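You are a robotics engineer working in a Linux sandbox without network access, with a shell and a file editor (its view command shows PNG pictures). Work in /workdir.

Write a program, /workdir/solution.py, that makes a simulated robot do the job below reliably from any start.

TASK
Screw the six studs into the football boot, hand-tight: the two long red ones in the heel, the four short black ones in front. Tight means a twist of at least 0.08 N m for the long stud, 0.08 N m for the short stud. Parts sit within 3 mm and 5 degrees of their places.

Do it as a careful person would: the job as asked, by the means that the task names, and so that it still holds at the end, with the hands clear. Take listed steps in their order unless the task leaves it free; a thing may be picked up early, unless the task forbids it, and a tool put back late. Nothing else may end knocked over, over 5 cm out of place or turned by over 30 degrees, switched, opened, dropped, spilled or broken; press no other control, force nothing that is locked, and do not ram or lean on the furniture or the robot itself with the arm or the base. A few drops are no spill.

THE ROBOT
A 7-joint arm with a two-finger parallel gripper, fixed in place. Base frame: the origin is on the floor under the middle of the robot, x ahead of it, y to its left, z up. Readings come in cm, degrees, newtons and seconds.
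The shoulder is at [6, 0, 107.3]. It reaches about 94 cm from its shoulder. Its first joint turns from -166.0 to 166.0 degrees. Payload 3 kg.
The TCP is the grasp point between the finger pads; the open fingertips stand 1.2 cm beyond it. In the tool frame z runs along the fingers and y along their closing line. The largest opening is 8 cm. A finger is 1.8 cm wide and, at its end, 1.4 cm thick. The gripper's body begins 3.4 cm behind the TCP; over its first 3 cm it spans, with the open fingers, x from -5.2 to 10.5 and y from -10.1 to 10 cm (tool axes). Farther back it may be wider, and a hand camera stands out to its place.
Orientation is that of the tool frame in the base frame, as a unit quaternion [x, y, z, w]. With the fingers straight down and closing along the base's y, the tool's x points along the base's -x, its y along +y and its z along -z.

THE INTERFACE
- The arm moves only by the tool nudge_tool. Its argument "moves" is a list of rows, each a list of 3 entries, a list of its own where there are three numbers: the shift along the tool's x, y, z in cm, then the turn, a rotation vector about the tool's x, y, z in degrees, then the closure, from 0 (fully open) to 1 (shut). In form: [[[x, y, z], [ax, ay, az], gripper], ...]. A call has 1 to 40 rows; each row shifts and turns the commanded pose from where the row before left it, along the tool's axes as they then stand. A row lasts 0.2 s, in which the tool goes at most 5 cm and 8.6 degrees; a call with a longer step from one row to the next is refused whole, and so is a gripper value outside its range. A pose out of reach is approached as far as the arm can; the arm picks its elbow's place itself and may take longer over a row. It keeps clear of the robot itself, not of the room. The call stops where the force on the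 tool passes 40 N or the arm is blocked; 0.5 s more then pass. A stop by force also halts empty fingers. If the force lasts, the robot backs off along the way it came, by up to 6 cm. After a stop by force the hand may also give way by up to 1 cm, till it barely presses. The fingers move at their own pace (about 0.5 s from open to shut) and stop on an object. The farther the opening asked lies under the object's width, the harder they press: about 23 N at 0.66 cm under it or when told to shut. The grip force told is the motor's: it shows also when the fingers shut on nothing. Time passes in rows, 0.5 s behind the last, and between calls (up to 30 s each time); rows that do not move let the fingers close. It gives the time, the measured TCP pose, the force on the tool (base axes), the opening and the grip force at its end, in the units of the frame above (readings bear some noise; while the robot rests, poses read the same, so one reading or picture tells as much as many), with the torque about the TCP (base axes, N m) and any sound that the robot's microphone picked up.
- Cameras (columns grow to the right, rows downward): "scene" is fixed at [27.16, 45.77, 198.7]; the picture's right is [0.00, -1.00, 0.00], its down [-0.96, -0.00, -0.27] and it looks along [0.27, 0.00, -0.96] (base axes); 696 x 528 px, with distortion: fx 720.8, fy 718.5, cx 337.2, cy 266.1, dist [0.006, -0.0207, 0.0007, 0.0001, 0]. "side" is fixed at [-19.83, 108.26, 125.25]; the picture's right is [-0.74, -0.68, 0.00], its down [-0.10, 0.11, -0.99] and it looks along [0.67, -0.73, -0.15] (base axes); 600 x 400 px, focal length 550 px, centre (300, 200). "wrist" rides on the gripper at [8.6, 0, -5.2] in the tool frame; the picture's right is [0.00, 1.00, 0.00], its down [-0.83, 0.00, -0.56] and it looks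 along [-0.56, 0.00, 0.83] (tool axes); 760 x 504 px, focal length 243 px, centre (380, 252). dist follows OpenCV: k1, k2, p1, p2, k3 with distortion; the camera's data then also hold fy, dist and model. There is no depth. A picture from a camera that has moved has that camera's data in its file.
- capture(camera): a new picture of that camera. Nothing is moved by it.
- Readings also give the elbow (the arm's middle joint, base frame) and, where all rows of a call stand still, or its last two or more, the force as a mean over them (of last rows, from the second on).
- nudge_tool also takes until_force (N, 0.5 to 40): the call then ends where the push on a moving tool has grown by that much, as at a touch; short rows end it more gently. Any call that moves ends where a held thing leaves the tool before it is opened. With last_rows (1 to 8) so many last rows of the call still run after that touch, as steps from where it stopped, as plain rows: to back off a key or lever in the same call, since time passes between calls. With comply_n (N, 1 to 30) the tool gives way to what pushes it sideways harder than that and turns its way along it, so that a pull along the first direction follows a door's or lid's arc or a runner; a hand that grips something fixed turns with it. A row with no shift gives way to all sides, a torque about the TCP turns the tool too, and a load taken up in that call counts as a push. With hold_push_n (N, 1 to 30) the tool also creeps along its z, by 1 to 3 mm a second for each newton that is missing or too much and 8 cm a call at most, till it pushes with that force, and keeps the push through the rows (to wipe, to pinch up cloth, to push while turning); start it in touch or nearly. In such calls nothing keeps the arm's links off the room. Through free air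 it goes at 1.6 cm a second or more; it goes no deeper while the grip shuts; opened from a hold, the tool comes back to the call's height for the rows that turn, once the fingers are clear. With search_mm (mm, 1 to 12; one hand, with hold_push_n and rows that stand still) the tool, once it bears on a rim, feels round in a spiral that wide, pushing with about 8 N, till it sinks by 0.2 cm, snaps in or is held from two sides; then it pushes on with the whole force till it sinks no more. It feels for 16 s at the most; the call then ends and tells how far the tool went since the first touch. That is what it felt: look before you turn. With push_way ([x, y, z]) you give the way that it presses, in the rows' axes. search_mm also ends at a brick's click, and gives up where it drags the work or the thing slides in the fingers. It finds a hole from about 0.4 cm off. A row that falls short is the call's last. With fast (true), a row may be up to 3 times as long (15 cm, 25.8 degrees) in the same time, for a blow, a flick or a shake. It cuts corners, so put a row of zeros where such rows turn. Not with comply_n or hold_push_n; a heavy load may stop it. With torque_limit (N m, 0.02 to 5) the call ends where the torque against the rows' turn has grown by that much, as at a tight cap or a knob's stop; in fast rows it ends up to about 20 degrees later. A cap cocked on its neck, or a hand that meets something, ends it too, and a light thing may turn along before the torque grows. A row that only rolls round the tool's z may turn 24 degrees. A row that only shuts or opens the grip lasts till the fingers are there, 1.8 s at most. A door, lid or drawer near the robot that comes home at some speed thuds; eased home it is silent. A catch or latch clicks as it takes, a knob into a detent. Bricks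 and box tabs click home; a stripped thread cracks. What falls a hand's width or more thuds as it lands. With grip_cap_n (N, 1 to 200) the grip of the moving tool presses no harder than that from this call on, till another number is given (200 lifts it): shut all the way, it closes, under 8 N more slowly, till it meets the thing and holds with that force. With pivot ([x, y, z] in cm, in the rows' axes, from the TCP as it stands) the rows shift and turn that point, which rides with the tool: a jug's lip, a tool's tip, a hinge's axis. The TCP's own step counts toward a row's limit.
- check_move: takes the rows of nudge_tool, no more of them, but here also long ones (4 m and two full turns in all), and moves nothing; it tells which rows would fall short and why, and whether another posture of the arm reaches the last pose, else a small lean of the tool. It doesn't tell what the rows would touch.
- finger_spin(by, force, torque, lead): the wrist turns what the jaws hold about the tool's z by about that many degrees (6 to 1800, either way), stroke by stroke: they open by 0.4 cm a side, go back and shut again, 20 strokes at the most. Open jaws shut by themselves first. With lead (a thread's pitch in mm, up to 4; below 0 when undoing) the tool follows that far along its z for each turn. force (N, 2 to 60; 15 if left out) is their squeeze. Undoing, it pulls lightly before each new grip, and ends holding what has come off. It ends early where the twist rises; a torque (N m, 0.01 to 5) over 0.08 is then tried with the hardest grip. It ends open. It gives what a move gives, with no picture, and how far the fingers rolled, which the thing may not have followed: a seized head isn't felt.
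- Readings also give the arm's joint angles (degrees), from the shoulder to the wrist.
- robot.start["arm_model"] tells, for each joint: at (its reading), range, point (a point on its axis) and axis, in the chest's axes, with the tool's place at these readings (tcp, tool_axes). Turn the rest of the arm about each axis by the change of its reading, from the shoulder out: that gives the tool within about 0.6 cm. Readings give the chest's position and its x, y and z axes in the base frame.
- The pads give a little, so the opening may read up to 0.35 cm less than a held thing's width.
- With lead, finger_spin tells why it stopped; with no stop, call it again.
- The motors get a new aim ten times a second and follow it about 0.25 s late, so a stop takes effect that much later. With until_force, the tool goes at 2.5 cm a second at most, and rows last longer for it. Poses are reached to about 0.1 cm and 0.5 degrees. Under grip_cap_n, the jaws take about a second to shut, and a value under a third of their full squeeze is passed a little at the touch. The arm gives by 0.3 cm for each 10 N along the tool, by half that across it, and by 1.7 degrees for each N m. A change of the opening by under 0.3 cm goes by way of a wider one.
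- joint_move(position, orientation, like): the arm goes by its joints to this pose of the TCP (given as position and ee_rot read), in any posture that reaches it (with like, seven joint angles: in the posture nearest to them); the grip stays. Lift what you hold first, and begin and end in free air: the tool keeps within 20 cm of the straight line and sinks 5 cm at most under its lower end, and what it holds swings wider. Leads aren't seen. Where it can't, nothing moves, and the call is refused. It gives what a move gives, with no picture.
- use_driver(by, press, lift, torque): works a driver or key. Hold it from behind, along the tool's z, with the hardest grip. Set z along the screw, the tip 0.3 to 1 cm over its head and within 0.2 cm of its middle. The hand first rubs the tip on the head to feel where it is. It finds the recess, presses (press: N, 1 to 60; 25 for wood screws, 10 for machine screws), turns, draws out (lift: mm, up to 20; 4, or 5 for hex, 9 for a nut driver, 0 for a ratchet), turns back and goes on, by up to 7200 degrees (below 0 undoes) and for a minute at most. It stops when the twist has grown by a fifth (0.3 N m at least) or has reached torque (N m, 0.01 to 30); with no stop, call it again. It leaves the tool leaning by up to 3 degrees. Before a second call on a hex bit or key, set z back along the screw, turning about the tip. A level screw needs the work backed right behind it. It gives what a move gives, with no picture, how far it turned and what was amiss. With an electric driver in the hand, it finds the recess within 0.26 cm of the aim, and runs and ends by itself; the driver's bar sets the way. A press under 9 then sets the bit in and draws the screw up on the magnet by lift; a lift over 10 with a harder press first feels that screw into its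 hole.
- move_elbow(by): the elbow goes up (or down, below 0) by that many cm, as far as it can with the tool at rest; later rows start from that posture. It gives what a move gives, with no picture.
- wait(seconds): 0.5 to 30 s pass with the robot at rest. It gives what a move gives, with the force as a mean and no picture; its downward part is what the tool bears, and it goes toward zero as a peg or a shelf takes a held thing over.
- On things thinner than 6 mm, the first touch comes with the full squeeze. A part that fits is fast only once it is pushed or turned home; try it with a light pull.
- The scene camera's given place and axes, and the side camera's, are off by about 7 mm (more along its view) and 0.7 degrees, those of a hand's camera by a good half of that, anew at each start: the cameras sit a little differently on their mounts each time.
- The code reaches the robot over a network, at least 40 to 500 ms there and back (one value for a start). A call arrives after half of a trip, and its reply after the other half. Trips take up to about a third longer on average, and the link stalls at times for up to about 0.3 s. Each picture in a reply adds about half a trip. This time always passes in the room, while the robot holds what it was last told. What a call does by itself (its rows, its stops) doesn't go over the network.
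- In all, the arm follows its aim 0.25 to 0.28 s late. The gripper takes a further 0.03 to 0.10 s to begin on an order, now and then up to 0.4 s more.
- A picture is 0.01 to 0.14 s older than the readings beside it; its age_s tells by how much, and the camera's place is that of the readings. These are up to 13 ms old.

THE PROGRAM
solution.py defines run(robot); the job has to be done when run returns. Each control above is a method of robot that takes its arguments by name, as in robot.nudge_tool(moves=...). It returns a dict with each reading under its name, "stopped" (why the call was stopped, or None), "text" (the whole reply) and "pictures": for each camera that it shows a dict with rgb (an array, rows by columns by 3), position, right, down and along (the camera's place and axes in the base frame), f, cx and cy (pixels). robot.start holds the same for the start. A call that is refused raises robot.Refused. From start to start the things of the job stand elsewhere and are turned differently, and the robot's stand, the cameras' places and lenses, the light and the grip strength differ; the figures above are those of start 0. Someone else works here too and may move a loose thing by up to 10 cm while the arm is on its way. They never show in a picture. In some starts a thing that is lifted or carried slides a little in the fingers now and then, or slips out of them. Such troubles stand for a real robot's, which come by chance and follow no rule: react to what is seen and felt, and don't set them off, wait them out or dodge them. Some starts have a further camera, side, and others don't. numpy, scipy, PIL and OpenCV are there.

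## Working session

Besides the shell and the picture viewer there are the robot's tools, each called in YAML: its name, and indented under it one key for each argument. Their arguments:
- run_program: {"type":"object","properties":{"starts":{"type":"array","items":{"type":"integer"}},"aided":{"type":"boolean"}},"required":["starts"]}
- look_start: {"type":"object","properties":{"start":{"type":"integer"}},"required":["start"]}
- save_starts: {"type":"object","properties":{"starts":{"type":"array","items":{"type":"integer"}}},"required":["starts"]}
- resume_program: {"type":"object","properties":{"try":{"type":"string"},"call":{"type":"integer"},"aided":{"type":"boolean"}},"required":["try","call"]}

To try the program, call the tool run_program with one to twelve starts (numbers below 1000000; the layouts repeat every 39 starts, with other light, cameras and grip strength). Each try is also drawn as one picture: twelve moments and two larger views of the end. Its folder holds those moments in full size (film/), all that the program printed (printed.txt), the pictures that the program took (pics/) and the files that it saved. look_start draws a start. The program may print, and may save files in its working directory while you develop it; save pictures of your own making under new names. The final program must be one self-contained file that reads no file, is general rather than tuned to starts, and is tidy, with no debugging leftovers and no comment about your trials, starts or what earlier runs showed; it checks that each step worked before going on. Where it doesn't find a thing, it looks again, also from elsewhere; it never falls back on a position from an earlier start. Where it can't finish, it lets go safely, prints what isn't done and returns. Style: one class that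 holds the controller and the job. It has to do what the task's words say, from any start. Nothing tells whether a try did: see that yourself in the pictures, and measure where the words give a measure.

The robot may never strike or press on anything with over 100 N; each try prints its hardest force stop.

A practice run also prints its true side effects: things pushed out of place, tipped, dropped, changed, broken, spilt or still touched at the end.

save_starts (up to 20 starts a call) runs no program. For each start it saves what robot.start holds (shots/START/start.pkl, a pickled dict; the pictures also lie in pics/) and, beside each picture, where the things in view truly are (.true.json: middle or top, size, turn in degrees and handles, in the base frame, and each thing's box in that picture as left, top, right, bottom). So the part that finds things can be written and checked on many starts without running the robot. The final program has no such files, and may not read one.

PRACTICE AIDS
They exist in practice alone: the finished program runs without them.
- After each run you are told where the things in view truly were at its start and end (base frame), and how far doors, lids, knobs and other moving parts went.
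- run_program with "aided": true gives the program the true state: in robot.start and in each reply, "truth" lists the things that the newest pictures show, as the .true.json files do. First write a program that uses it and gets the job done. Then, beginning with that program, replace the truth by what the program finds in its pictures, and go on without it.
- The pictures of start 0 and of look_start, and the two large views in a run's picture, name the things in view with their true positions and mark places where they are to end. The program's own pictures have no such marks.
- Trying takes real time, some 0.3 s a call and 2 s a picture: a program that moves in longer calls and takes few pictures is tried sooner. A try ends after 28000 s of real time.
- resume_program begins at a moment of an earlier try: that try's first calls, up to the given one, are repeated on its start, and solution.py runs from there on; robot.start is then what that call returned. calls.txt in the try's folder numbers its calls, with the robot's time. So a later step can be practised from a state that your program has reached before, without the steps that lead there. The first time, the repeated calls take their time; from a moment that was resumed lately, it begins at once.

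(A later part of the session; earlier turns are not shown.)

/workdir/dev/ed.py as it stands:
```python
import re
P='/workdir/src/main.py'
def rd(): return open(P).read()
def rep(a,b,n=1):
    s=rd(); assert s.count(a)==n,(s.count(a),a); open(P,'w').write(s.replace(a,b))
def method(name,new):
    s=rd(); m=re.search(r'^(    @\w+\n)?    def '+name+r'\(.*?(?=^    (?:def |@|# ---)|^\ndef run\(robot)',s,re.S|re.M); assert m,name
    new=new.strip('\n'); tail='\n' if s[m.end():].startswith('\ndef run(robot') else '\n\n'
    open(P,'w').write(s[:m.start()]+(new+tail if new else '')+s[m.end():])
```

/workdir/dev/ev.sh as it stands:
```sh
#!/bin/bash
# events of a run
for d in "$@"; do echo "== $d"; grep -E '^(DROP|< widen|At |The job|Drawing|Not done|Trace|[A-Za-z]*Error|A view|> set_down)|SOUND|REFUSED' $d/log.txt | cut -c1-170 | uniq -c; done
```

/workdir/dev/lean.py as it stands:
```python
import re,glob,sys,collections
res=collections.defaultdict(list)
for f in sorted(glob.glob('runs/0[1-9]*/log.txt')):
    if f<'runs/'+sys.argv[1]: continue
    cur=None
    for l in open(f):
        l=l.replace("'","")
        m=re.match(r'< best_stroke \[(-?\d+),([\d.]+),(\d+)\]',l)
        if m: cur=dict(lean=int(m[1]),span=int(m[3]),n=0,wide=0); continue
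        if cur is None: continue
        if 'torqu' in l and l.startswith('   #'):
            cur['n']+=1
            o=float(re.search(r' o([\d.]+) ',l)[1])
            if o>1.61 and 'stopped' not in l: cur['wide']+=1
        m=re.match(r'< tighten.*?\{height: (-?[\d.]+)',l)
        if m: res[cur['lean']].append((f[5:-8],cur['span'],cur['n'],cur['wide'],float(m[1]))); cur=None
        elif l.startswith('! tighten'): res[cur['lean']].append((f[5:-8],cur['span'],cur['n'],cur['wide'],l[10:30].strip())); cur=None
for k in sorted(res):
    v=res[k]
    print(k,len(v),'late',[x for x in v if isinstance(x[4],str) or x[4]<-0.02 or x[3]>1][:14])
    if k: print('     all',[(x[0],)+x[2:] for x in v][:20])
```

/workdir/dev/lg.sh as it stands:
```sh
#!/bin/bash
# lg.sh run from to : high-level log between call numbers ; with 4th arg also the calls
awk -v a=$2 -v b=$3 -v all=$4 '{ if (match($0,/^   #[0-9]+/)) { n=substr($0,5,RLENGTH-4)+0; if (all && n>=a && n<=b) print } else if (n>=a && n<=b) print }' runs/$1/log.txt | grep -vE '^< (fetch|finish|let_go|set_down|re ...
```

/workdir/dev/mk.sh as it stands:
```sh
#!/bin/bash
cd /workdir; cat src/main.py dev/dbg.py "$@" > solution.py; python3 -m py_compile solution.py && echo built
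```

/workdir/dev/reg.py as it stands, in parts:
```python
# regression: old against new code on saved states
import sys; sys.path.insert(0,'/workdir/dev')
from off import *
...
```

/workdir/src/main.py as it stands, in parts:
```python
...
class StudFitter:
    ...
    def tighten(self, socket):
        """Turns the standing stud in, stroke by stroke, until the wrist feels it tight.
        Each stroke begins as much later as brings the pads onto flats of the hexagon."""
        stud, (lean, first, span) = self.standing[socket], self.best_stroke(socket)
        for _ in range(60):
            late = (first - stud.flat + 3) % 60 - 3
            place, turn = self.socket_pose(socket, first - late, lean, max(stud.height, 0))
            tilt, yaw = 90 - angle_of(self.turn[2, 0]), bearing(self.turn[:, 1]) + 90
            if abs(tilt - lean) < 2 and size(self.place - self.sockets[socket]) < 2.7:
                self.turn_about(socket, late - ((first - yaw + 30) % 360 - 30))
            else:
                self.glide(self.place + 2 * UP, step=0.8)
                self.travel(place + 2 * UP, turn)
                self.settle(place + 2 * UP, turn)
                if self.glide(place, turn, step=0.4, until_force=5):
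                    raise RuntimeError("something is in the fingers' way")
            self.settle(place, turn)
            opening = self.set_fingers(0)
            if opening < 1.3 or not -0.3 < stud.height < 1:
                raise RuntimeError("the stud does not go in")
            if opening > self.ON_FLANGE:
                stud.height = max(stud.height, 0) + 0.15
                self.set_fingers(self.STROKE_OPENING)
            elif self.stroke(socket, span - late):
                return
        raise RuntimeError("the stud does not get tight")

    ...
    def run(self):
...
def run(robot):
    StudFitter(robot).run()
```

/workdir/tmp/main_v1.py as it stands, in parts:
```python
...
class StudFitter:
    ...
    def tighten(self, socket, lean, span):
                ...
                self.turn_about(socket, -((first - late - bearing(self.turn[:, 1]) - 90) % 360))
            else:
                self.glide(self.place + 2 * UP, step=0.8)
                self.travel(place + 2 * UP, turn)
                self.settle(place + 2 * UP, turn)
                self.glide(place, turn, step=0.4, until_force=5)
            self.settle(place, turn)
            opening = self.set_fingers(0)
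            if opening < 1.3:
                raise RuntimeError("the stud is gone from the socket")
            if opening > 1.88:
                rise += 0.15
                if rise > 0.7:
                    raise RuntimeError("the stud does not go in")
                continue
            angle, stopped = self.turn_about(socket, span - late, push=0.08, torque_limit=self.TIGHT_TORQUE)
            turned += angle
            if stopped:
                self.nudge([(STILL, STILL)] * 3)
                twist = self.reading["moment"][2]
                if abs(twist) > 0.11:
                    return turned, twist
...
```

run_program:
  starts: [232,241,242,243,245,246,247,248,249,252,253,254]

```text
start 232: the program ran to its end; ended at 941 s after 432 calls; force stops 0; side effects: none; picture: runs/042_start232/film.png
truly, at the start (base frame, cm): long stud middle [4.3, 70.3, 90.9], turned -131.0 degrees; long stud middle [31.4, 48.5, 91.2], turned -179.0 degrees; short stud middle [2.2, 82.1, 91.0], turned 165.0 degrees; short stud middle [15.6, 62.3, 92.0], turned -45.0 degrees; short stud middle [18.5, 54.4, 90.9], turned -27.0 degrees; short stud middle [22.7, 55.3, 92.0], turned -45.0 degrees; stud block middle [17.4, 60.6, 90.8], turned -45.0 degrees
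truly, at the end (base frame, cm): long stud middle [16.8, 72.4, 101.5], turned 112.0 degrees; long stud middle [20.0, 75.6, 101.5], turned -30.0 degrees; short stud middle [29.1, 59.1, 101.2], turned -39.0 degrees; short stud middle [29.2, 67.4, 101.2], turned -162.0 degrees; short stud middle [32.9, 62.9, 101.2], turned -146.0 degrees; short stud middle [25.1, 63.3, 101.2], turned 140.0 degrees; stud block middle [17.4, 60.6, 90.8], turned -45.0 degrees; leaflet middle [18.7, 97.8, 103.3], turned -38.0 degrees; soap dispenser pump middle [56.4, 80.2, 105.8], slid to -0.0 (shut 0.0, open 1.3)
truly, parts that move: soap dispenser pump slides from 0 (shut) to 13 (open) mm: -0 at the start, -0 to -0 on the way, -0 at the end; right shoe cupboard door turns from 0 (shut) to 108 (open) degrees: 0 at the start, 0 to 0 on the way, 0 at the end; left shoe cupboard door turns from 0 (shut) to 108 (open) degrees: 0 at the start, 0 to 0 on the way, 0 at the end
done [0, 1, 2, 3, 4, 5] calls 432 clock 940.7

start 241: the program ran to its end; ended at 1012 s after 470 calls; force stops 0; side effects: none; picture: runs/042_start241/film.png
truly, at the start (base frame, cm): long stud middle [32.2, 60.7, 92.3], turned -50.0 degrees; long stud middle [45.1, 45.5, 92.3], turned -50.0 degrees; short stud middle [25.6, 76.9, 91.0], turned 163.0 degrees; short stud middle [35.4, 56.9, 92.0], turned -50.0 degrees; short stud middle [38.7, 53.1, 92.0], turned -50.0 degrees; short stud middle [41.9, 49.3, 92.0], turned -50.0 degrees
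truly, at the end (base frame, cm): long stud middle [37.7, 72.1, 101.5], turned 90.0 degrees; long stud middle [34.5, 68.9, 101.5], turned 124.0 degrees; short stud middle [50.6, 59.4, 101.2], turned -179.0 degrees; short stud middle [46.9, 63.8, 101.2], turned 107.0 degrees; short stud middle [46.8, 55.6, 101.2], turned 122.0 degrees; short stud middle [42.8, 59.7, 101.2], turned 115.0 degrees; stud block middle [37.1, 55.0, 90.8], turned -50.0 degrees; leaflet middle [43.6, 96.6, 103.3], turned -42.0 degrees; soap dispenser pump middle [74.1, 76.7, 105.8], slid to -0.0 (shut 0.0, open 1.3)
truly, parts that move: soap dispenser pump slides from 0 (shut) to 13 (open) mm: -0 at the start, -0 to -0 on the way, -0 at the end; right shoe cupboard door turns from 0 (shut) to 108 (open) degrees: 0 at the start, 0 to 0 on the way, 0 at the end
done [0, 1, 2, 3, 4, 5] calls 470 clock 1011.5

start 242: the program ran to its end; ended at 958 s after 515 calls; force stops 0; side effects: none; picture: runs/042_start242/film.png
truly, at the start (base frame, cm): long stud middle [56.1, 26.9, 92.3], turned -89.0 degrees; long stud middle [56.8, -2.4, 91.2], turned 95.0 degrees; short stud middle [56.1, 31.9, 92.0], turned -89.0 degrees; short stud middle [56.2, 21.9, 92.0], turned -89.0 degrees; short stud middle [56.2, 16.9, 92.0], turned -89.0 degrees; short stud middle [56.3, 11.9, 92.0], turned -89.0 degrees; stud block middle [56.2, 19.4, 90.8], turned -89.0 degrees
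truly, at the end (base frame, cm): long stud middle [67.6, 24.3, 101.5], turned 151.0 degrees; long stud middle [63.1, 24.3, 101.5], turned 33.0 degrees; short stud middle [67.8, 6.2, 101.2], turned 21.0 degrees; short stud middle [68.3, 11.9, 101.2], turned 140.0 degrees; short stud middle [62.5, 11.9, 101.2], turned -80.0 degrees; short stud middle [62.4, 6.2, 101.2], turned -31.0 degrees; stud block middle [56.2, 19.3, 90.8], turned -89.0 degrees; leaflet middle [85.3, 33.4, 103.3], turned -80.0 degrees; soap dispenser pump middle [96.6, 1.8, 105.8], slid to -0.0 (shut 0.0, open 1.3)
truly, parts that move: soap dispenser pump slides from 0 (shut) to 13 (open) mm: -0 at the start, -0 to -0 on the way, -0 at the end; right shoe cupboard door turns from 0 (shut) to 108 (open) degrees: 0 at the start, 0 to 0 on the way, 0 at the end; left shoe cupboard door turns from 0 (shut) to 108 (open) degrees: 0 at the start, 0 to 0 on the way, 0 at the end
done [0, 1, 2, 3, 4, 5] calls 515 clock 957.7

start 243: the program ran to its end; ended at 857 s after 461 calls; force stops 0; side effects: none; picture: runs/042_start243/film.png
truly, at the start (base frame, cm): long stud middle [12.3, 43.8, 92.3], turned 2.0 degrees; long stud middle [37.6, 44.2, 91.2], turned -20.0 degrees; short stud middle [0.9, 49.1, 91.0], turned -73.0 degrees; short stud middle [17.3, 43.9, 92.0], turned 2.0 degrees; short stud middle [22.3, 44.0, 92.0], turned 2.0 degrees; short stud middle [27.3, 44.2, 92.0], turned 2.0 degrees; stud block middle [19.8, 44.0, 90.8], turned 2.0 degrees
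truly, at the end (base frame, cm): long stud middle [10.6, 57.6, 101.5], turned -141.0 degrees; long stud middle [10.6, 53.1, 101.5], turned 100.0 degrees; short stud middle [28.8, 57.8, 101.2], turned 139.0 degrees; short stud middle [28.8, 52.4, 101.2], turned -33.0 degrees; short stud middle [23.0, 52.5, 101.2], turned -159.0 degrees; short stud middle [23.0, 58.3, 101.2], turned -162.0 degrees; stud block middle [19.7, 44.0, 90.8], turned 2.0 degrees; leaflet middle [-5.5, 72.7, 103.3], turned 18.0 degrees; soap dispenser pump middle [33.1, 86.6, 105.8], slid to -0.0 (shut 0.0, open 1.3)
truly, parts that move: soap dispenser pump slides from 0 (shut) to 13 (open) mm: -0 at the start, -0 to -0 on the way, -0 at the end; right shoe cupboard door turns from 0 (shut) to 108 (open) degrees: 0 at the start, 0 to 0 on the way, 0 at the end
done [0, 1, 2, 3, 4, 5] calls 461 clock 856.9

start 245: the program ran to its end; ended at 786 s after 394 calls; force stops 0; side effects: none; picture: runs/042_start245/film.png
truly, at the start (base frame, cm): long stud middle [6.8, 65.0, 92.3], turned -53.0 degrees; long stud middle [24.5, 43.2, 91.2], turned 131.0 degrees; short stud middle [3.8, 69.0, 92.0], turned -53.0 degrees; short stud middle [9.8, 61.0, 92.0], turned -53.0 degrees; short stud middle [12.9, 57.0, 92.0], turned -53.0 degrees; short stud middle [15.9, 53.1, 92.0], turned -53.0 degrees
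truly, at the end (base frame, cm): long stud middle [16.5, 72.1, 101.5], turned 161.0 degrees; long stud middle [13.3, 68.9, 101.5], turned -89.0 degrees; short stud middle [29.4, 59.4, 101.2], turned -160.0 degrees; short stud middle [25.6, 55.6, 101.2], turned 152.0 degrees; short stud middle [25.7, 63.8, 101.2], turned 122.0 degrees; short stud middle [21.6, 59.7, 101.2], turned 103.0 degrees; stud block middle [11.3, 59.0, 90.8], turned -53.0 degrees; leaflet middle [23.1, 95.6, 103.3], turned -34.0 degrees; soap dispenser pump middle [52.9, 76.7, 105.8], slid to -0.0 (shut 0.0, open 1.3)
truly, parts that move: soap dispenser pump slides from 0 (shut) to 13 (open) mm: -0 at the start, -0 to -0 on the way, -0 at the end; right shoe cupboard door turns from 0 (shut) to 108 (open) degrees: 0 at the start, 0 to 0 on the way, 0 at the end
done [0, 1, 2, 3, 4, 5] calls 394 clock 786.1

start 246: the program ran to its end; ended at 932 s after 444 calls; force stops 0; side effects: none; picture: runs/042_start246/film.png
truly, at the start (base frame, cm): long stud middle [8.8, 67.0, 92.3], turned -42.0 degrees; long stud middle [23.6, 53.6, 92.3], turned -42.0 degrees; short stud middle [5.0, 70.3, 92.0], turned -42.0 degrees; short stud middle [12.5, 63.6, 92.0], turned -42.0 degrees; short stud middle [14.3, 57.0, 90.9], turned 155.0 degrees; short stud middle [19.9, 56.9, 92.0], turned -42.0 degrees; stud block middle [14.3, 62.0, 90.8], turned -42.0 degrees
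truly, at the end (base frame, cm): long stud middle [16.8, 72.4, 101.5], turned -150.0 degrees; long stud middle [20.0, 75.6, 101.5], turned 60.0 degrees; short stud middle [29.1, 59.1, 101.2], turned -161.0 degrees; short stud middle [25.1, 63.3, 101.2], turned -159.0 degrees; short stud middle [32.9, 62.9, 101.2], turned 41.0 degrees; short stud middle [29.2, 67.4, 101.2], turned -160.0 degrees; stud block middle [14.3, 62.0, 90.8], turned -42.0 degrees; leaflet middle [31.6, 98.7, 103.3], turned -53.0 degrees; soap dispenser pump middle [56.4, 80.2, 105.8], slid to -0.0 (shut 0.0, open 1.3)
truly, parts that move: soap dispenser pump slides from 0 (shut) to 13 (open) mm: -0 at the start, -0 to -0 on the way, -0 at the end; right shoe cupboard door turns from 0 (shut) to 108 (open) degrees: 0 at the start, 0 to 0 on the way, 0 at the end
done [0, 1, 2, 3, 4, 5] calls 444 clock 932.1

start 247: the program ran to its end; ended at 874 s after 451 calls; force stops 0; side effects: none; picture: runs/042_start247/film.png
truly, at the start (base frame, cm): long stud middle [21.6, 57.6, 91.2], turned 39.0 degrees; long stud middle [43.5, 55.3, 92.3], turned 2.0 degrees; short stud middle [10.9, 69.6, 91.0], turned 81.0 degrees; short stud middle [28.5, 54.8, 92.0], turned 2.0 degrees; short stud middle [33.5, 55.0, 92.0], turned 2.0 degrees; short stud middle [38.5, 55.2, 92.0], turned 2.0 degrees; stud block middle [31.0, 54.9, 90.8], turned 2.0 degrees
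truly, at the end (base frame, cm): long stud middle [20.7, 63.1, 101.5], turned -123.0 degrees; long stud middle [20.6, 67.6, 101.5], turned 151.0 degrees; short stud middle [38.8, 67.8, 101.2], turned -101.0 degrees; short stud middle [33.0, 62.5, 101.2], turned -172.0 degrees; short stud middle [33.0, 68.3, 101.2], turned 142.0 degrees; short stud middle [38.8, 62.4, 101.2], turned 130.0 degrees; stud block middle [31.0, 54.9, 90.8], turned 2.0 degrees; leaflet middle [6.2, 86.9, 103.3], turned 0.0 degrees; soap dispenser pump middle [43.1, 96.6, 105.8], slid to -0.0 (shut 0.0, open 1.3)
truly, parts that move: soap dispenser pump slides from 0 (shut) to 13 (open) mm: -0 at the start, -0 to -0 on the way, -0 at the end; right shoe cupboard door turns from 0 (shut) to 108 (open) degrees: 0 at the start, 0 to 0 on the way, 0 at the end; left shoe cupboard door turns from 0 (shut) to 108 (open) degrees: 0 at the start, 0 to 0 on the way, 0 at the end
done [0, 1, 2, 3, 4, 5] calls 451 clock 874.3

start 248: the program ran to its end; ended at 1034 s after 433 calls; force stops 0; side effects: none; picture: runs/042_start248/film.png
truly, at the start (base frame, cm): long stud middle [62.9, 8.7, 92.3], turned -47.0 degrees; long stud middle [76.5, -5.9, 92.3], turned -47.0 degrees; short stud middle [62.3, 28.8, 91.0], turned 22.0 degrees; short stud middle [66.3, 5.1, 92.0], turned -47.0 degrees; short stud middle [69.7, 1.4, 92.0], turned -47.0 degrees; short stud middle [73.1, -2.3, 92.0], turned -47.0 degrees
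truly, at the end (base frame, cm): long stud middle [69.5, 19.1, 101.5], turned 150.0 degrees; long stud middle [66.3, 15.9, 101.5], turned 75.0 degrees; short stud middle [82.4, 6.4, 101.2], turned 132.0 degrees; short stud middle [78.6, 2.6, 101.2], turned 71.0 degrees; short stud middle [78.7, 10.8, 101.2], turned -140.0 degrees; short stud middle [74.6, 6.7, 101.2], turned 80.0 degrees; stud block middle [68.0, 3.2, 90.8], turned -47.0 degrees; leaflet middle [76.5, 35.4, 103.3], turned -47.0 degrees; soap dispenser pump middle [105.9, 23.7, 105.8], slid to -0.0 (shut 0.0, open 1.3)
truly, parts that move: soap dispenser pump slides from 0 (shut) to 13 (open) mm: -0 at the start, -0 to -0 on the way, -0 at the end; right shoe cupboard door turns from 0 (shut) to 108 (open) degrees: 0 at the start, 0 to 0 on the way, 0 at the end
done [0, 1, 2, 3, 4, 5] calls 433 clock 1033.4

start 249: the program ran to its end; ended at 801 s after 395 calls; force stops 0; side effects: none; picture: runs/042_start249/film.png
truly, at the start (base frame, cm): long stud middle [23.9, 46.2, 92.3], turned -50.0 degrees; long stud middle [36.7, 30.9, 92.3], turned -50.0 degrees; short stud middle [24.3, 62.7, 91.0], turned 53.0 degrees; short stud middle [27.1, 42.4, 92.0], turned -50.0 degrees; short stud middle [30.3, 38.6, 92.0], turned -50.0 degrees; short stud middle [33.5, 34.7, 92.0], turned -50.0 degrees
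truly, at the end (base frame, cm): long stud middle [30.9, 51.2, 101.5], turned -172.0 degrees; long stud middle [34.1, 54.4, 101.5], turned 129.0 degrees; short stud middle [47.1, 41.7, 101.2], turned -75.0 degrees; short stud middle [43.3, 37.9, 101.2], turned 108.0 degrees; short stud middle [43.3, 46.2, 101.2], turned 130.0 degrees; short stud middle [39.3, 42.1, 101.2], turned 130.0 degrees; stud block middle [28.7, 40.5, 90.8], turned -50.0 degrees; leaflet middle [34.7, 77.2, 103.3], turned -32.0 degrees; soap dispenser pump middle [70.5, 59.0, 105.8], slid to -0.0 (shut 0.0, open 1.3)
truly, parts that move: soap dispenser pump slides from 0 (shut) to 13 (open) mm: -0 at the start, -0 to -0 on the way, -0 at the end; right shoe cupboard door turns from 0 (shut) to 108 (open) degrees: 0 at the start, 0 to 0 on the way, 0 at the end
done [0, 1, 2, 3, 4, 5] calls 395 clock 801.0

start 252: the program ran to its end; ended at 920 s after 430 calls; force stops 0; side effects: none; picture: runs/042_start252/film.png
truly, at the start (base frame, cm): long stud middle [20.7, 63.5, 92.3], turned -46.0 degrees; long stud middle [34.5, 49.0, 92.3], turned -46.0 degrees; short stud middle [17.2, 67.1, 92.0], turned -46.0 degrees; short stud middle [24.1, 59.9, 92.0], turned -46.0 degrees; short stud middle [27.6, 56.3, 92.0], turned -46.0 degrees; short stud middle [31.0, 52.6, 92.0], turned -46.0 degrees
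truly, at the end (base frame, cm): long stud middle [27.1, 75.6, 101.5], turned 22.0 degrees; long stud middle [23.9, 72.4, 101.5], turned 150.0 degrees; short stud middle [40.0, 62.9, 101.2], turned -172.0 degrees; short stud middle [36.3, 67.4, 101.2], turned -179.0 degrees; short stud middle [32.2, 63.3, 101.2], turned 151.0 degrees; short stud middle [36.2, 59.1, 101.2], turned 129.0 degrees; stud block middle [25.9, 58.1, 90.8], turned -46.0 degrees; leaflet middle [33.5, 93.1, 103.3], turned -30.0 degrees; soap dispenser pump middle [63.5, 80.2, 105.8], slid to -0.0 (shut 0.0, open 1.3)
truly, parts that move: soap dispenser pump slides from 0 (shut) to 13 (open) mm: -0 at the start, -0 to -0 on the way, -0 at the end; right shoe cupboard door turns from 0 (shut) to 108 (open) degrees: 0 at the start, 0 to 0 on the way, 0 at the end
done [0, 1, 2, 3, 4, 5] calls 430 clock 919.7

start 253: the program ran to its end; ended at 862 s after 405 calls; force stops 0; side effects: none; picture: runs/042_start253/film.png
truly, at the start (base frame, cm): long stud middle [17.2, 59.7, 92.3], turned -43.0 degrees; long stud middle [31.7, 45.9, 92.3], turned -43.0 degrees; short stud middle [7.9, 77.5, 91.0], turned -158.0 degrees; short stud middle [20.8, 56.2, 92.0], turned -43.0 degrees; short stud middle [24.4, 52.8, 92.0], turned -43.0 degrees; short stud middle [28.1, 49.4, 92.0], turned -43.0 degrees; stud block middle [22.6, 54.5, 90.8], turned -43.0 degrees
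truly, at the end (base frame, cm): long stud middle [23.5, 72.1, 101.5], turned -165.0 degrees; long stud middle [20.3, 68.9, 101.5], turned 150.0 degrees; short stud middle [36.5, 59.4, 101.2], turned -109.0 degrees; short stud middle [32.7, 55.6, 101.2], turned -149.0 degrees; short stud middle [28.7, 59.7, 101.2], turned -166.0 degrees; short stud middle [32.8, 63.8, 101.2], turned 140.0 degrees; stud block middle [22.6, 54.5, 90.8], turned -43.0 degrees; leaflet middle [27.4, 92.7, 103.3], turned -51.0 degrees; soap dispenser pump middle [59.9, 76.7, 105.8], slid to -0.0 (shut 0.0, open 1.3)
truly, parts that move: soap dispenser pump slides from 0 (shut) to 13 (open) mm: -0 at the start, -0 to -0 on the way, -0 at the end; right shoe cupboard door turns from 0 (shut) to 108 (open) degrees: 0 at the start, 0 to 0 on the way, 0 at the end
done [0, 1, 2, 3, 4, 5] calls 405 clock 861.7

start 254: the program ran to its end; ended at 953 s after 449 calls; force stops 0; side effects: none; picture: runs/042_start254/film.png
truly, at the start (base frame, cm): long stud middle [44.2, 37.0, 91.2], turned 166.0 degrees; long stud middle [74.7, 34.0, 92.3], turned -1.0 degrees; short stud middle [41.2, 44.7, 91.0], turned 133.0 degrees; short stud middle [59.7, 34.3, 92.0], turned -1.0 degrees; short stud middle [64.7, 34.2, 92.0], turned -1.0 degrees; short stud middle [69.7, 34.1, 92.0], turned -1.0 degrees; stud block middle [62.2, 34.3, 90.8], turned -1.0 degrees
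truly, at the end (base frame, cm): long stud middle [50.7, 43.1, 101.5], turned -10.0 degrees; long stud middle [50.6, 47.6, 101.5], turned 120.0 degrees; short stud middle [63.0, 48.3, 101.2], turned -38.0 degrees; short stud middle [63.0, 42.5, 101.2], turned 172.0 degrees; short stud middle [68.8, 42.4, 101.2], turned 30.0 degrees; short stud middle [68.8, 47.8, 101.2], turned -9.0 degrees; stud block middle [62.2, 34.3, 90.8], turned -1.0 degrees; leaflet middle [41.8, 69.4, 103.3], turned -6.0 degrees; soap dispenser pump middle [73.1, 76.6, 105.8], slid to -0.0 (shut 0.0, open 1.3)
truly, parts that move: soap dispenser pump slides from 0 (shut) to 13 (open) mm: -0 at the start, -0 to -0 on the way, -0 at the end; right shoe cupboard door turns from 0 (shut) to 108 (open) degrees: 0 at the start, 0 to 0 on the way, 0 at the end
done [0, 1, 2, 3, 4, 5] calls 449 clock 953.4
```

```bash
cd /workdir; dev/ev.sh runs/042*; python3 dev/lean.py 042; grep -H TIGHT runs/042*/log.txt | cut -c1-150; cp src/main.py src/main_042.py; md5sum src/main.py solution.py
```

```text
== runs/042_start232
      1 > set_down [] #35
      1 > set_down [] #364
== runs/042_start241
      1 At the far toe socket: the stud is not where it was
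== runs/042_start242
      1 At the far middle socket: the stud slipped out of the fingers
      1 > set_down [] #345
      1 At the near toe socket: the stud slipped out of the fingers
      1 > set_down [] #369
      1 > set_down [] #387
== runs/042_start243
== runs/042_start245
== runs/042_start246
      1 At the far toe socket: the stud is not where it was
      1 > set_down [] #371
== runs/042_start247
      1 > set_down [] #36
== runs/042_start248
== runs/042_start249
== runs/042_start252
== runs/042_start253
== runs/042_start254
-17 1 late []
     all [('042_start254', 15, 0, 0.05)]
-10 2 late []
     all [('042_start241', 16, 0, 0.05), ('042_start252', 16, 1, 0.05)]
0 69 late [('042_start247', 290, 8, 2, 0.05)]
runs/042_start232/log.txt:TIGHT room 0.33 short 0.72 [4.31, 70.33, 94.17] [45.33, 60.19, 93.65]
runs/042_start241/log.txt:TIGHT room -0.07 short 1.12 [32.15, 60.67, 95.93] [37.96, 71.97, 104.61]
b7ceb69ed2e4268941ce1564623ee929  src/main.py
b77515ca0f4b84bbe40019de32e192fd  solution.py
```

```bash
cd /workdir; python3 - <<'E'
import sys; sys.path.insert(0,'/workdir/dev')
from ed import *
rep('''            if opening < 1.3 or not -0.3 < stud.height < 1:
                raise RuntimeError("the stud does not go in")
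''','''            if opening < 1.3:
                del self.standing[socket]
                raise RuntimeError("the fingers find no stud at the socket")
            if not -0.3 < stud.height < 1:
                raise RuntimeError("the stud does not go in")
''')
E
cat > dev/probe.py <<'E'

def DEV(F):
    """Phantoms at empty sockets 0 and 3; a real interruption at sockets 1 and 4."""
    fit, stroke, seen = F.fit, F.stroke, set()
    def fit2(socket):
        if socket in (0, 3) and socket not in seen:
            seen.add(socket)
            F.standing[socket] = Record(height=0.5, flat=0.0); F.troubled = True
            print('DROP phantom', socket)
        fit(socket)
    def stroke2(socket, angle):
        t = stroke(socket, angle)
        if socket not in seen and ((socket == 1 and F.standing[1].height < 0.3) or socket == 4):
            seen.add(socket)
            raise RuntimeError('interrupted on purpose')
        return t
    F.fit, F.stroke = fit2, stroke2
    F.run()
E
dev/mk.sh dev/probe.py
```

```text
built
```

run_program:
  starts: [1,5,29]

```text
start 1: the program ran to its end; ended at 1005 s after 477 calls; force stops 0; side effects: none; picture: runs/043_start1/film.png
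truly, at the start (base frame, cm): long stud middle [54.9, 34.3, 92.3], turned -40.0 degrees; long stud middle [70.1, 21.4, 92.3], turned -40.0 degrees; short stud middle [52.3, 50.5, 91.0], turned 69.0 degrees; short stud middle [58.7, 31.1, 92.0], turned -40.0 degrees; short stud middle [62.5, 27.8, 92.0], turned -40.0 degrees; short stud middle [66.3, 24.6, 92.0], turned -40.0 degrees
truly, at the end (base frame, cm): long stud middle [62.4, 47.4, 101.5], turned 158.0 degrees; long stud middle [59.2, 44.2, 101.5], turned 110.0 degrees; short stud middle [75.4, 34.7, 101.2], turned 170.0 degrees; short stud middle [71.6, 30.9, 101.2], turned 160.0 degrees; short stud middle [71.6, 39.1, 101.2], turned 154.0 degrees; short stud middle [67.5, 35.0, 101.2], turned 104.0 degrees; stud block middle [60.6, 29.5, 90.8], turned -40.0 degrees; leaflet middle [72.0, 68.2, 103.3], turned -32.0 degrees; soap dispenser pump middle [98.8, 52.0, 105.8], slid to -0.0 (shut 0.0, open 1.3)
truly, parts that move: soap dispenser pump slides from 0 (shut) to 13 (open) mm: -0 at the start, -0 to -0 on the way, -0 at the end; right shoe cupboard door turns from 0 (shut) to 108 (open) degrees: 0 at the start, 0 to 0 on the way, 0 at the end
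done [0, 1, 2, 3, 4, 5] calls 477 clock 1004.6

start 5: the program ran to its end; ended at 1024 s after 520 calls; force stops 0; side effects: none; picture: runs/043_start5/film.png
truly, at the start (base frame, cm): long stud middle [20.0, 57.5, 92.3], turned -40.0 degrees; long stud middle [35.3, 44.6, 92.3], turned -40.0 degrees; short stud middle [10.1, 69.9, 91.0], turned 51.0 degrees; short stud middle [23.8, 54.3, 92.0], turned -40.0 degrees; short stud middle [27.7, 51.1, 92.0], turned -40.0 degrees; short stud middle [31.5, 47.9, 92.0], turned -40.0 degrees; stud block middle [25.8, 52.7, 90.8], turned -40.0 degrees
truly, at the end (base frame, cm): long stud middle [27.1, 68.6, 101.5], turned 172.0 degrees; long stud middle [23.9, 65.4, 101.5], turned 149.0 degrees; short stud middle [32.2, 56.2, 101.2], turned -171.0 degrees; short stud middle [36.3, 60.3, 101.2], turned 176.0 degrees; short stud middle [36.2, 52.1, 101.2], turned 172.0 degrees; short stud middle [40.0, 55.9, 101.2], turned 130.0 degrees; stud block middle [25.8, 52.7, 90.8], turned -40.0 degrees; leaflet middle [30.6, 87.4, 103.3], turned -33.0 degrees; soap dispenser pump middle [63.5, 73.2, 105.8], slid to -0.0 (shut 0.0, open 1.3)
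truly, parts that move: soap dispenser pump slides from 0 (shut) to 13 (open) mm: -0 at the start, -0 to -0 on the way, -0 at the end; right shoe cupboard door turns from 0 (shut) to 108 (open) degrees: 0 at the start, 0 to 0 on the way, 0 at the end
done [0, 1, 2, 3, 4, 5] calls 520 clock 1024.1

start 29: the program ran to its end; ended at 1334 s after 671 calls; force stops 0; side effects: none; picture: runs/043_start29/film.png
truly, at the start (base frame, cm): long stud middle [65.6, 26.7, 92.3], turned -41.0 degrees; long stud middle [80.8, 13.7, 92.3], turned -41.0 degrees; short stud middle [59.6, 44.0, 91.0], turned 15.0 degrees; short stud middle [69.4, 23.5, 92.0], turned -41.0 degrees; short stud middle [73.2, 20.2, 92.0], turned -41.0 degrees; short stud middle [77.0, 17.0, 92.0], turned -41.0 degrees
truly, at the end (base frame, cm): long stud middle [69.5, 40.3, 101.5], turned 97.0 degrees; long stud middle [66.3, 37.1, 101.5], turned 100.0 degrees; short stud middle [82.4, 27.6, 101.2], turned -160.0 degrees; short stud middle [74.6, 27.9, 101.2], turned 69.0 degrees; short stud middle [78.6, 23.8, 101.2], turned -119.0 degrees; short stud middle [78.7, 32.0, 101.2], turned -109.0 degrees; stud block middle [71.3, 21.8, 90.8], turned -41.0 degrees; leaflet middle [68.9, 63.9, 103.3], turned -30.0 degrees; soap dispenser pump middle [105.9, 44.9, 105.8], slid to -0.0 (shut 0.0, open 1.3)
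truly, parts that move: soap dispenser pump slides from 0 (shut) to 13 (open) mm: -0 at the start, -0 to -0 on the way, -0 at the end; right shoe cupboard door turns from 0 (shut) to 108 (open) degrees: 0 at the start, 0 to 0 on the way, 0 at the end; left shoe cupboard door turns from 0 (shut) to 108 (open) degrees: 0 at the start, 0 to 0 on the way, 0 at the end
done [0, 1, 2, 3, 4, 5] calls 671 clock 1333.8
```

```bash
cd /workdir; for r in runs/043_*; do echo == $r; grep -E -A7 '^DROP' $r/log.txt >/dev/null; W=150 dev/lg.sh ${r#runs/} 0 2000 | grep -E '^(DROP|At |! fit_pose|< fit_pose|< tighten|! tighten|< pick_up|! pick_up|> set_down)' | cut -c1-110; done | head -90
```

```text
== runs/043_start1
DROP phantom 0
! fit_pose the stud is not where it was
At the near heel socket: the stud is not where it was
< fit_pose <L [70.04,21.35,92.37] tilt0 az0 hex-11>
< pick_up True [0.01,0.0,0.75] axis [-0.0,0.0,-1.0]
< tighten {height: 0.05,flat: 229.29}[59.19,44.17,100.74]
< fit_pose <L [54.79,34.28,92.32] tilt0 az0 hex-9>
< pick_up True [0.05,0.0,0.75] axis [0.0,-0.0,-1.0]
! tighten interrupted on purpose
At the far heel socket: interrupted on purpose
< fit_pose <L [62.31,47.34,101.82] tilt0 az0 hex-30>
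< tighten {height: 0.01,flat: 216.36}[62.41,47.38,100.74]
< fit_pose <S [66.23,24.58,92.06] tilt0 az0 hex-9>
< pick_up True [-0.01,-0.0,1.07] axis [0.0,-0.0,-1.0]
< tighten {height: 0.05,flat: 224.05}[67.55,34.99,100.74]
DROP phantom 3
! fit_pose the stud is not where it was
At the far middle socket: the stud is not where it was
< fit_pose <S [62.42,27.8,92.09] tilt0 az0 hex-12>
< pick_up True [0.04,0.0,1.0] axis [-0.0,0.0,-1.0]
< tighten {height: 0.05,flat: 213.1}[71.64,39.1,100.74]
< fit_pose <S [58.59,31.05,92.08] tilt0 az0 hex-9>
< pick_up True [-0.01,-0.0,0.97] axis [0.0,-0.0,-1.0]
At the near toe socket: interrupted on purpose
< fit_pose <S [71.47,30.82,101.76] tilt0 az0 hex9>
< tighten {height: -0.01,flat: 218.43}[71.57,30.86,100.74]
< fit_pose <S [52.16,50.48,91.08] tilt0 az0 hex-22>
< pick_up True [0.13,-0.0,1.04] axis [-0.13,-0.0,-0.99]
< tighten {height: 0.05,flat: 168.75}[75.37,34.64,100.74]
== runs/043_start29
DROP phantom 0
! fit_pose the stud is not where it was
At the near heel socket: the stud is not where it was
< fit_pose <L [80.88,13.83,92.63] tilt0 az0 hex-9>
< pick_up True [-0.07,-0.0,0.68] axis [0.0,-0.0,-1.0]
< tighten {height: 0.05,flat: 218.43}[66.29,37.09,100.91]
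< fit_pose <L [65.63,26.78,92.66] tilt0 az0 hex-12>
< pick_up True [0.07,0.0,0.8] axis [-0.13,-0.0,-0.99]
! tighten interrupted on purpose
At the far heel socket: interrupted on purpose
< fit_pose <L [69.51,40.41,102.11] tilt0 az0 hex18>
< tighten {height: 0.1,flat: 146.76}[69.48,40.3,100.91]
< fit_pose <S [69.39,23.53,92.28] tilt0 az0 hex-8>
< pick_up True [0.22,-0.0,1.13] axis [-0.26,-0.0,-0.97]
< tighten {height: 0.05,flat: 187.45}[74.63,27.92,100.91]
DROP phantom 3
! fit_pose the stud is not where it was
At the far middle socket: the stud is not where it was
< fit_pose <S [77.06,17.04,92.42] tilt0 az0 hex-10>
< pick_up True [-0.55,-0.0,1.14] axis [0.61,-0.0,-0.79]
< tighten {height: 0.05,flat: 188.76}[78.71,32.01,100.91]
< fit_pose <S [73.25,20.3,92.36] tilt0 az0 hex-9>
< pick_up True [-0.53,-0.0,1.14] axis [0.61,0.0,-0.79]
At the near toe socket: interrupted on purpose
< fit_pose <S [78.61,23.84,102.15] tilt0 az0 hex23>
< tighten {height: 0.18,flat: -63.76}[78.63,23.77,100.91]
At the near toe socket: the stud binds before it is down on the sole
< fit_pose <S [78.63,23.82,101.66] tilt0 az0 hex22>
< tighten {height: 0.17,flat: -7.68}[78.63,23.78,100.91]
< fit_pose <S [59.58,44.1,91.25] tilt0 az0 hex-16>
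! pick_up the stud is not where it was
At the far toe socket: the stud is not where it was
< fit_pose <S [61.69,49.26,90.94] tilt153 az-100 hex15>
< pick_up False [-0.24,-0.0,0.76] axis [0.47,-0.0,0.88]
> set_down [] #520
< fit_pose <S [52.31,48.75,91.06] tilt100 az-66 hex2>
< pick_up False [-0.06,0.0,0.74] axis [0.97,-0.0,-0.24]
> set_down [] #537
< fit_pose <S [52.29,48.73,91.24] tilt33 az-67 hex-2>
< pick_up True [0.22,-0.0,1.14] axis [-0.21,0.0,-0.98]
< tighten {height: 0.02,flat: 137.66}[82.44,27.56,100.91]
== runs/043_start5
DROP phantom 0
! fit_pose the stud is not where it was
At the near heel socket: the stud is not where it was
< fit_pose <L [35.36,44.69,92.37] tilt0 az0 hex-15>
< pick_up True [0.19,0.0,0.98] axis [-0.26,-0.0,-0.97]
< tighten {height: 0.05,flat: 207.66}[23.86,65.35,100.75]
< fit_pose <L [20.03,57.52,92.35] tilt0 az0 hex-11>
< pick_up True [0.14,-0.0,0.89] axis [-0.26,0.0,-0.97]
! tighten interrupted on purpose
At the far heel socket: interrupted on purpose
< fit_pose <L [27.08,68.62,101.78] tilt0 az0 hex-1>
< tighten {height: -0.06,flat: 227.54}[27.07,68.56,100.75]
< fit_pose <S [10.15,69.92,91.06] tilt0 az0 hex17>
< pick_up True [-0.06,-0.0,0.95] axis [0.0,-0.0,-1.0]
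< tighten {height: 0.05,flat: 247.32}[32.19,56.2,100.75]
DROP phantom 3
! fit_pose the stud is not where it was
```

```bash
cd /workdir; cp src/main.py solution.py; cp src/main.py src/main_044.py; md5sum solution.py; python3 -m pyflakes solution.py 2>&1 | head; awk 'length>100' solution.py; grep -nE "open\(|pickle|truth|import " solution.py; ls runs | sed -E 's/.*start//' | sort -n | uniq | awk '$1>=255 && $1<=300' | tr '\n' ' '
```

```text
3cc10199e2b674b84f2ce9e15ce1dc61  solution.py
python3.13: No module named pyflakes
11:import itertools
12:from types import SimpleNamespace as Record
14:import cv2
15:import numpy as np
16:from scipy.optimize import least_squares
17:from scipy.spatial.transform import Rotation
263 267 283 290 
```

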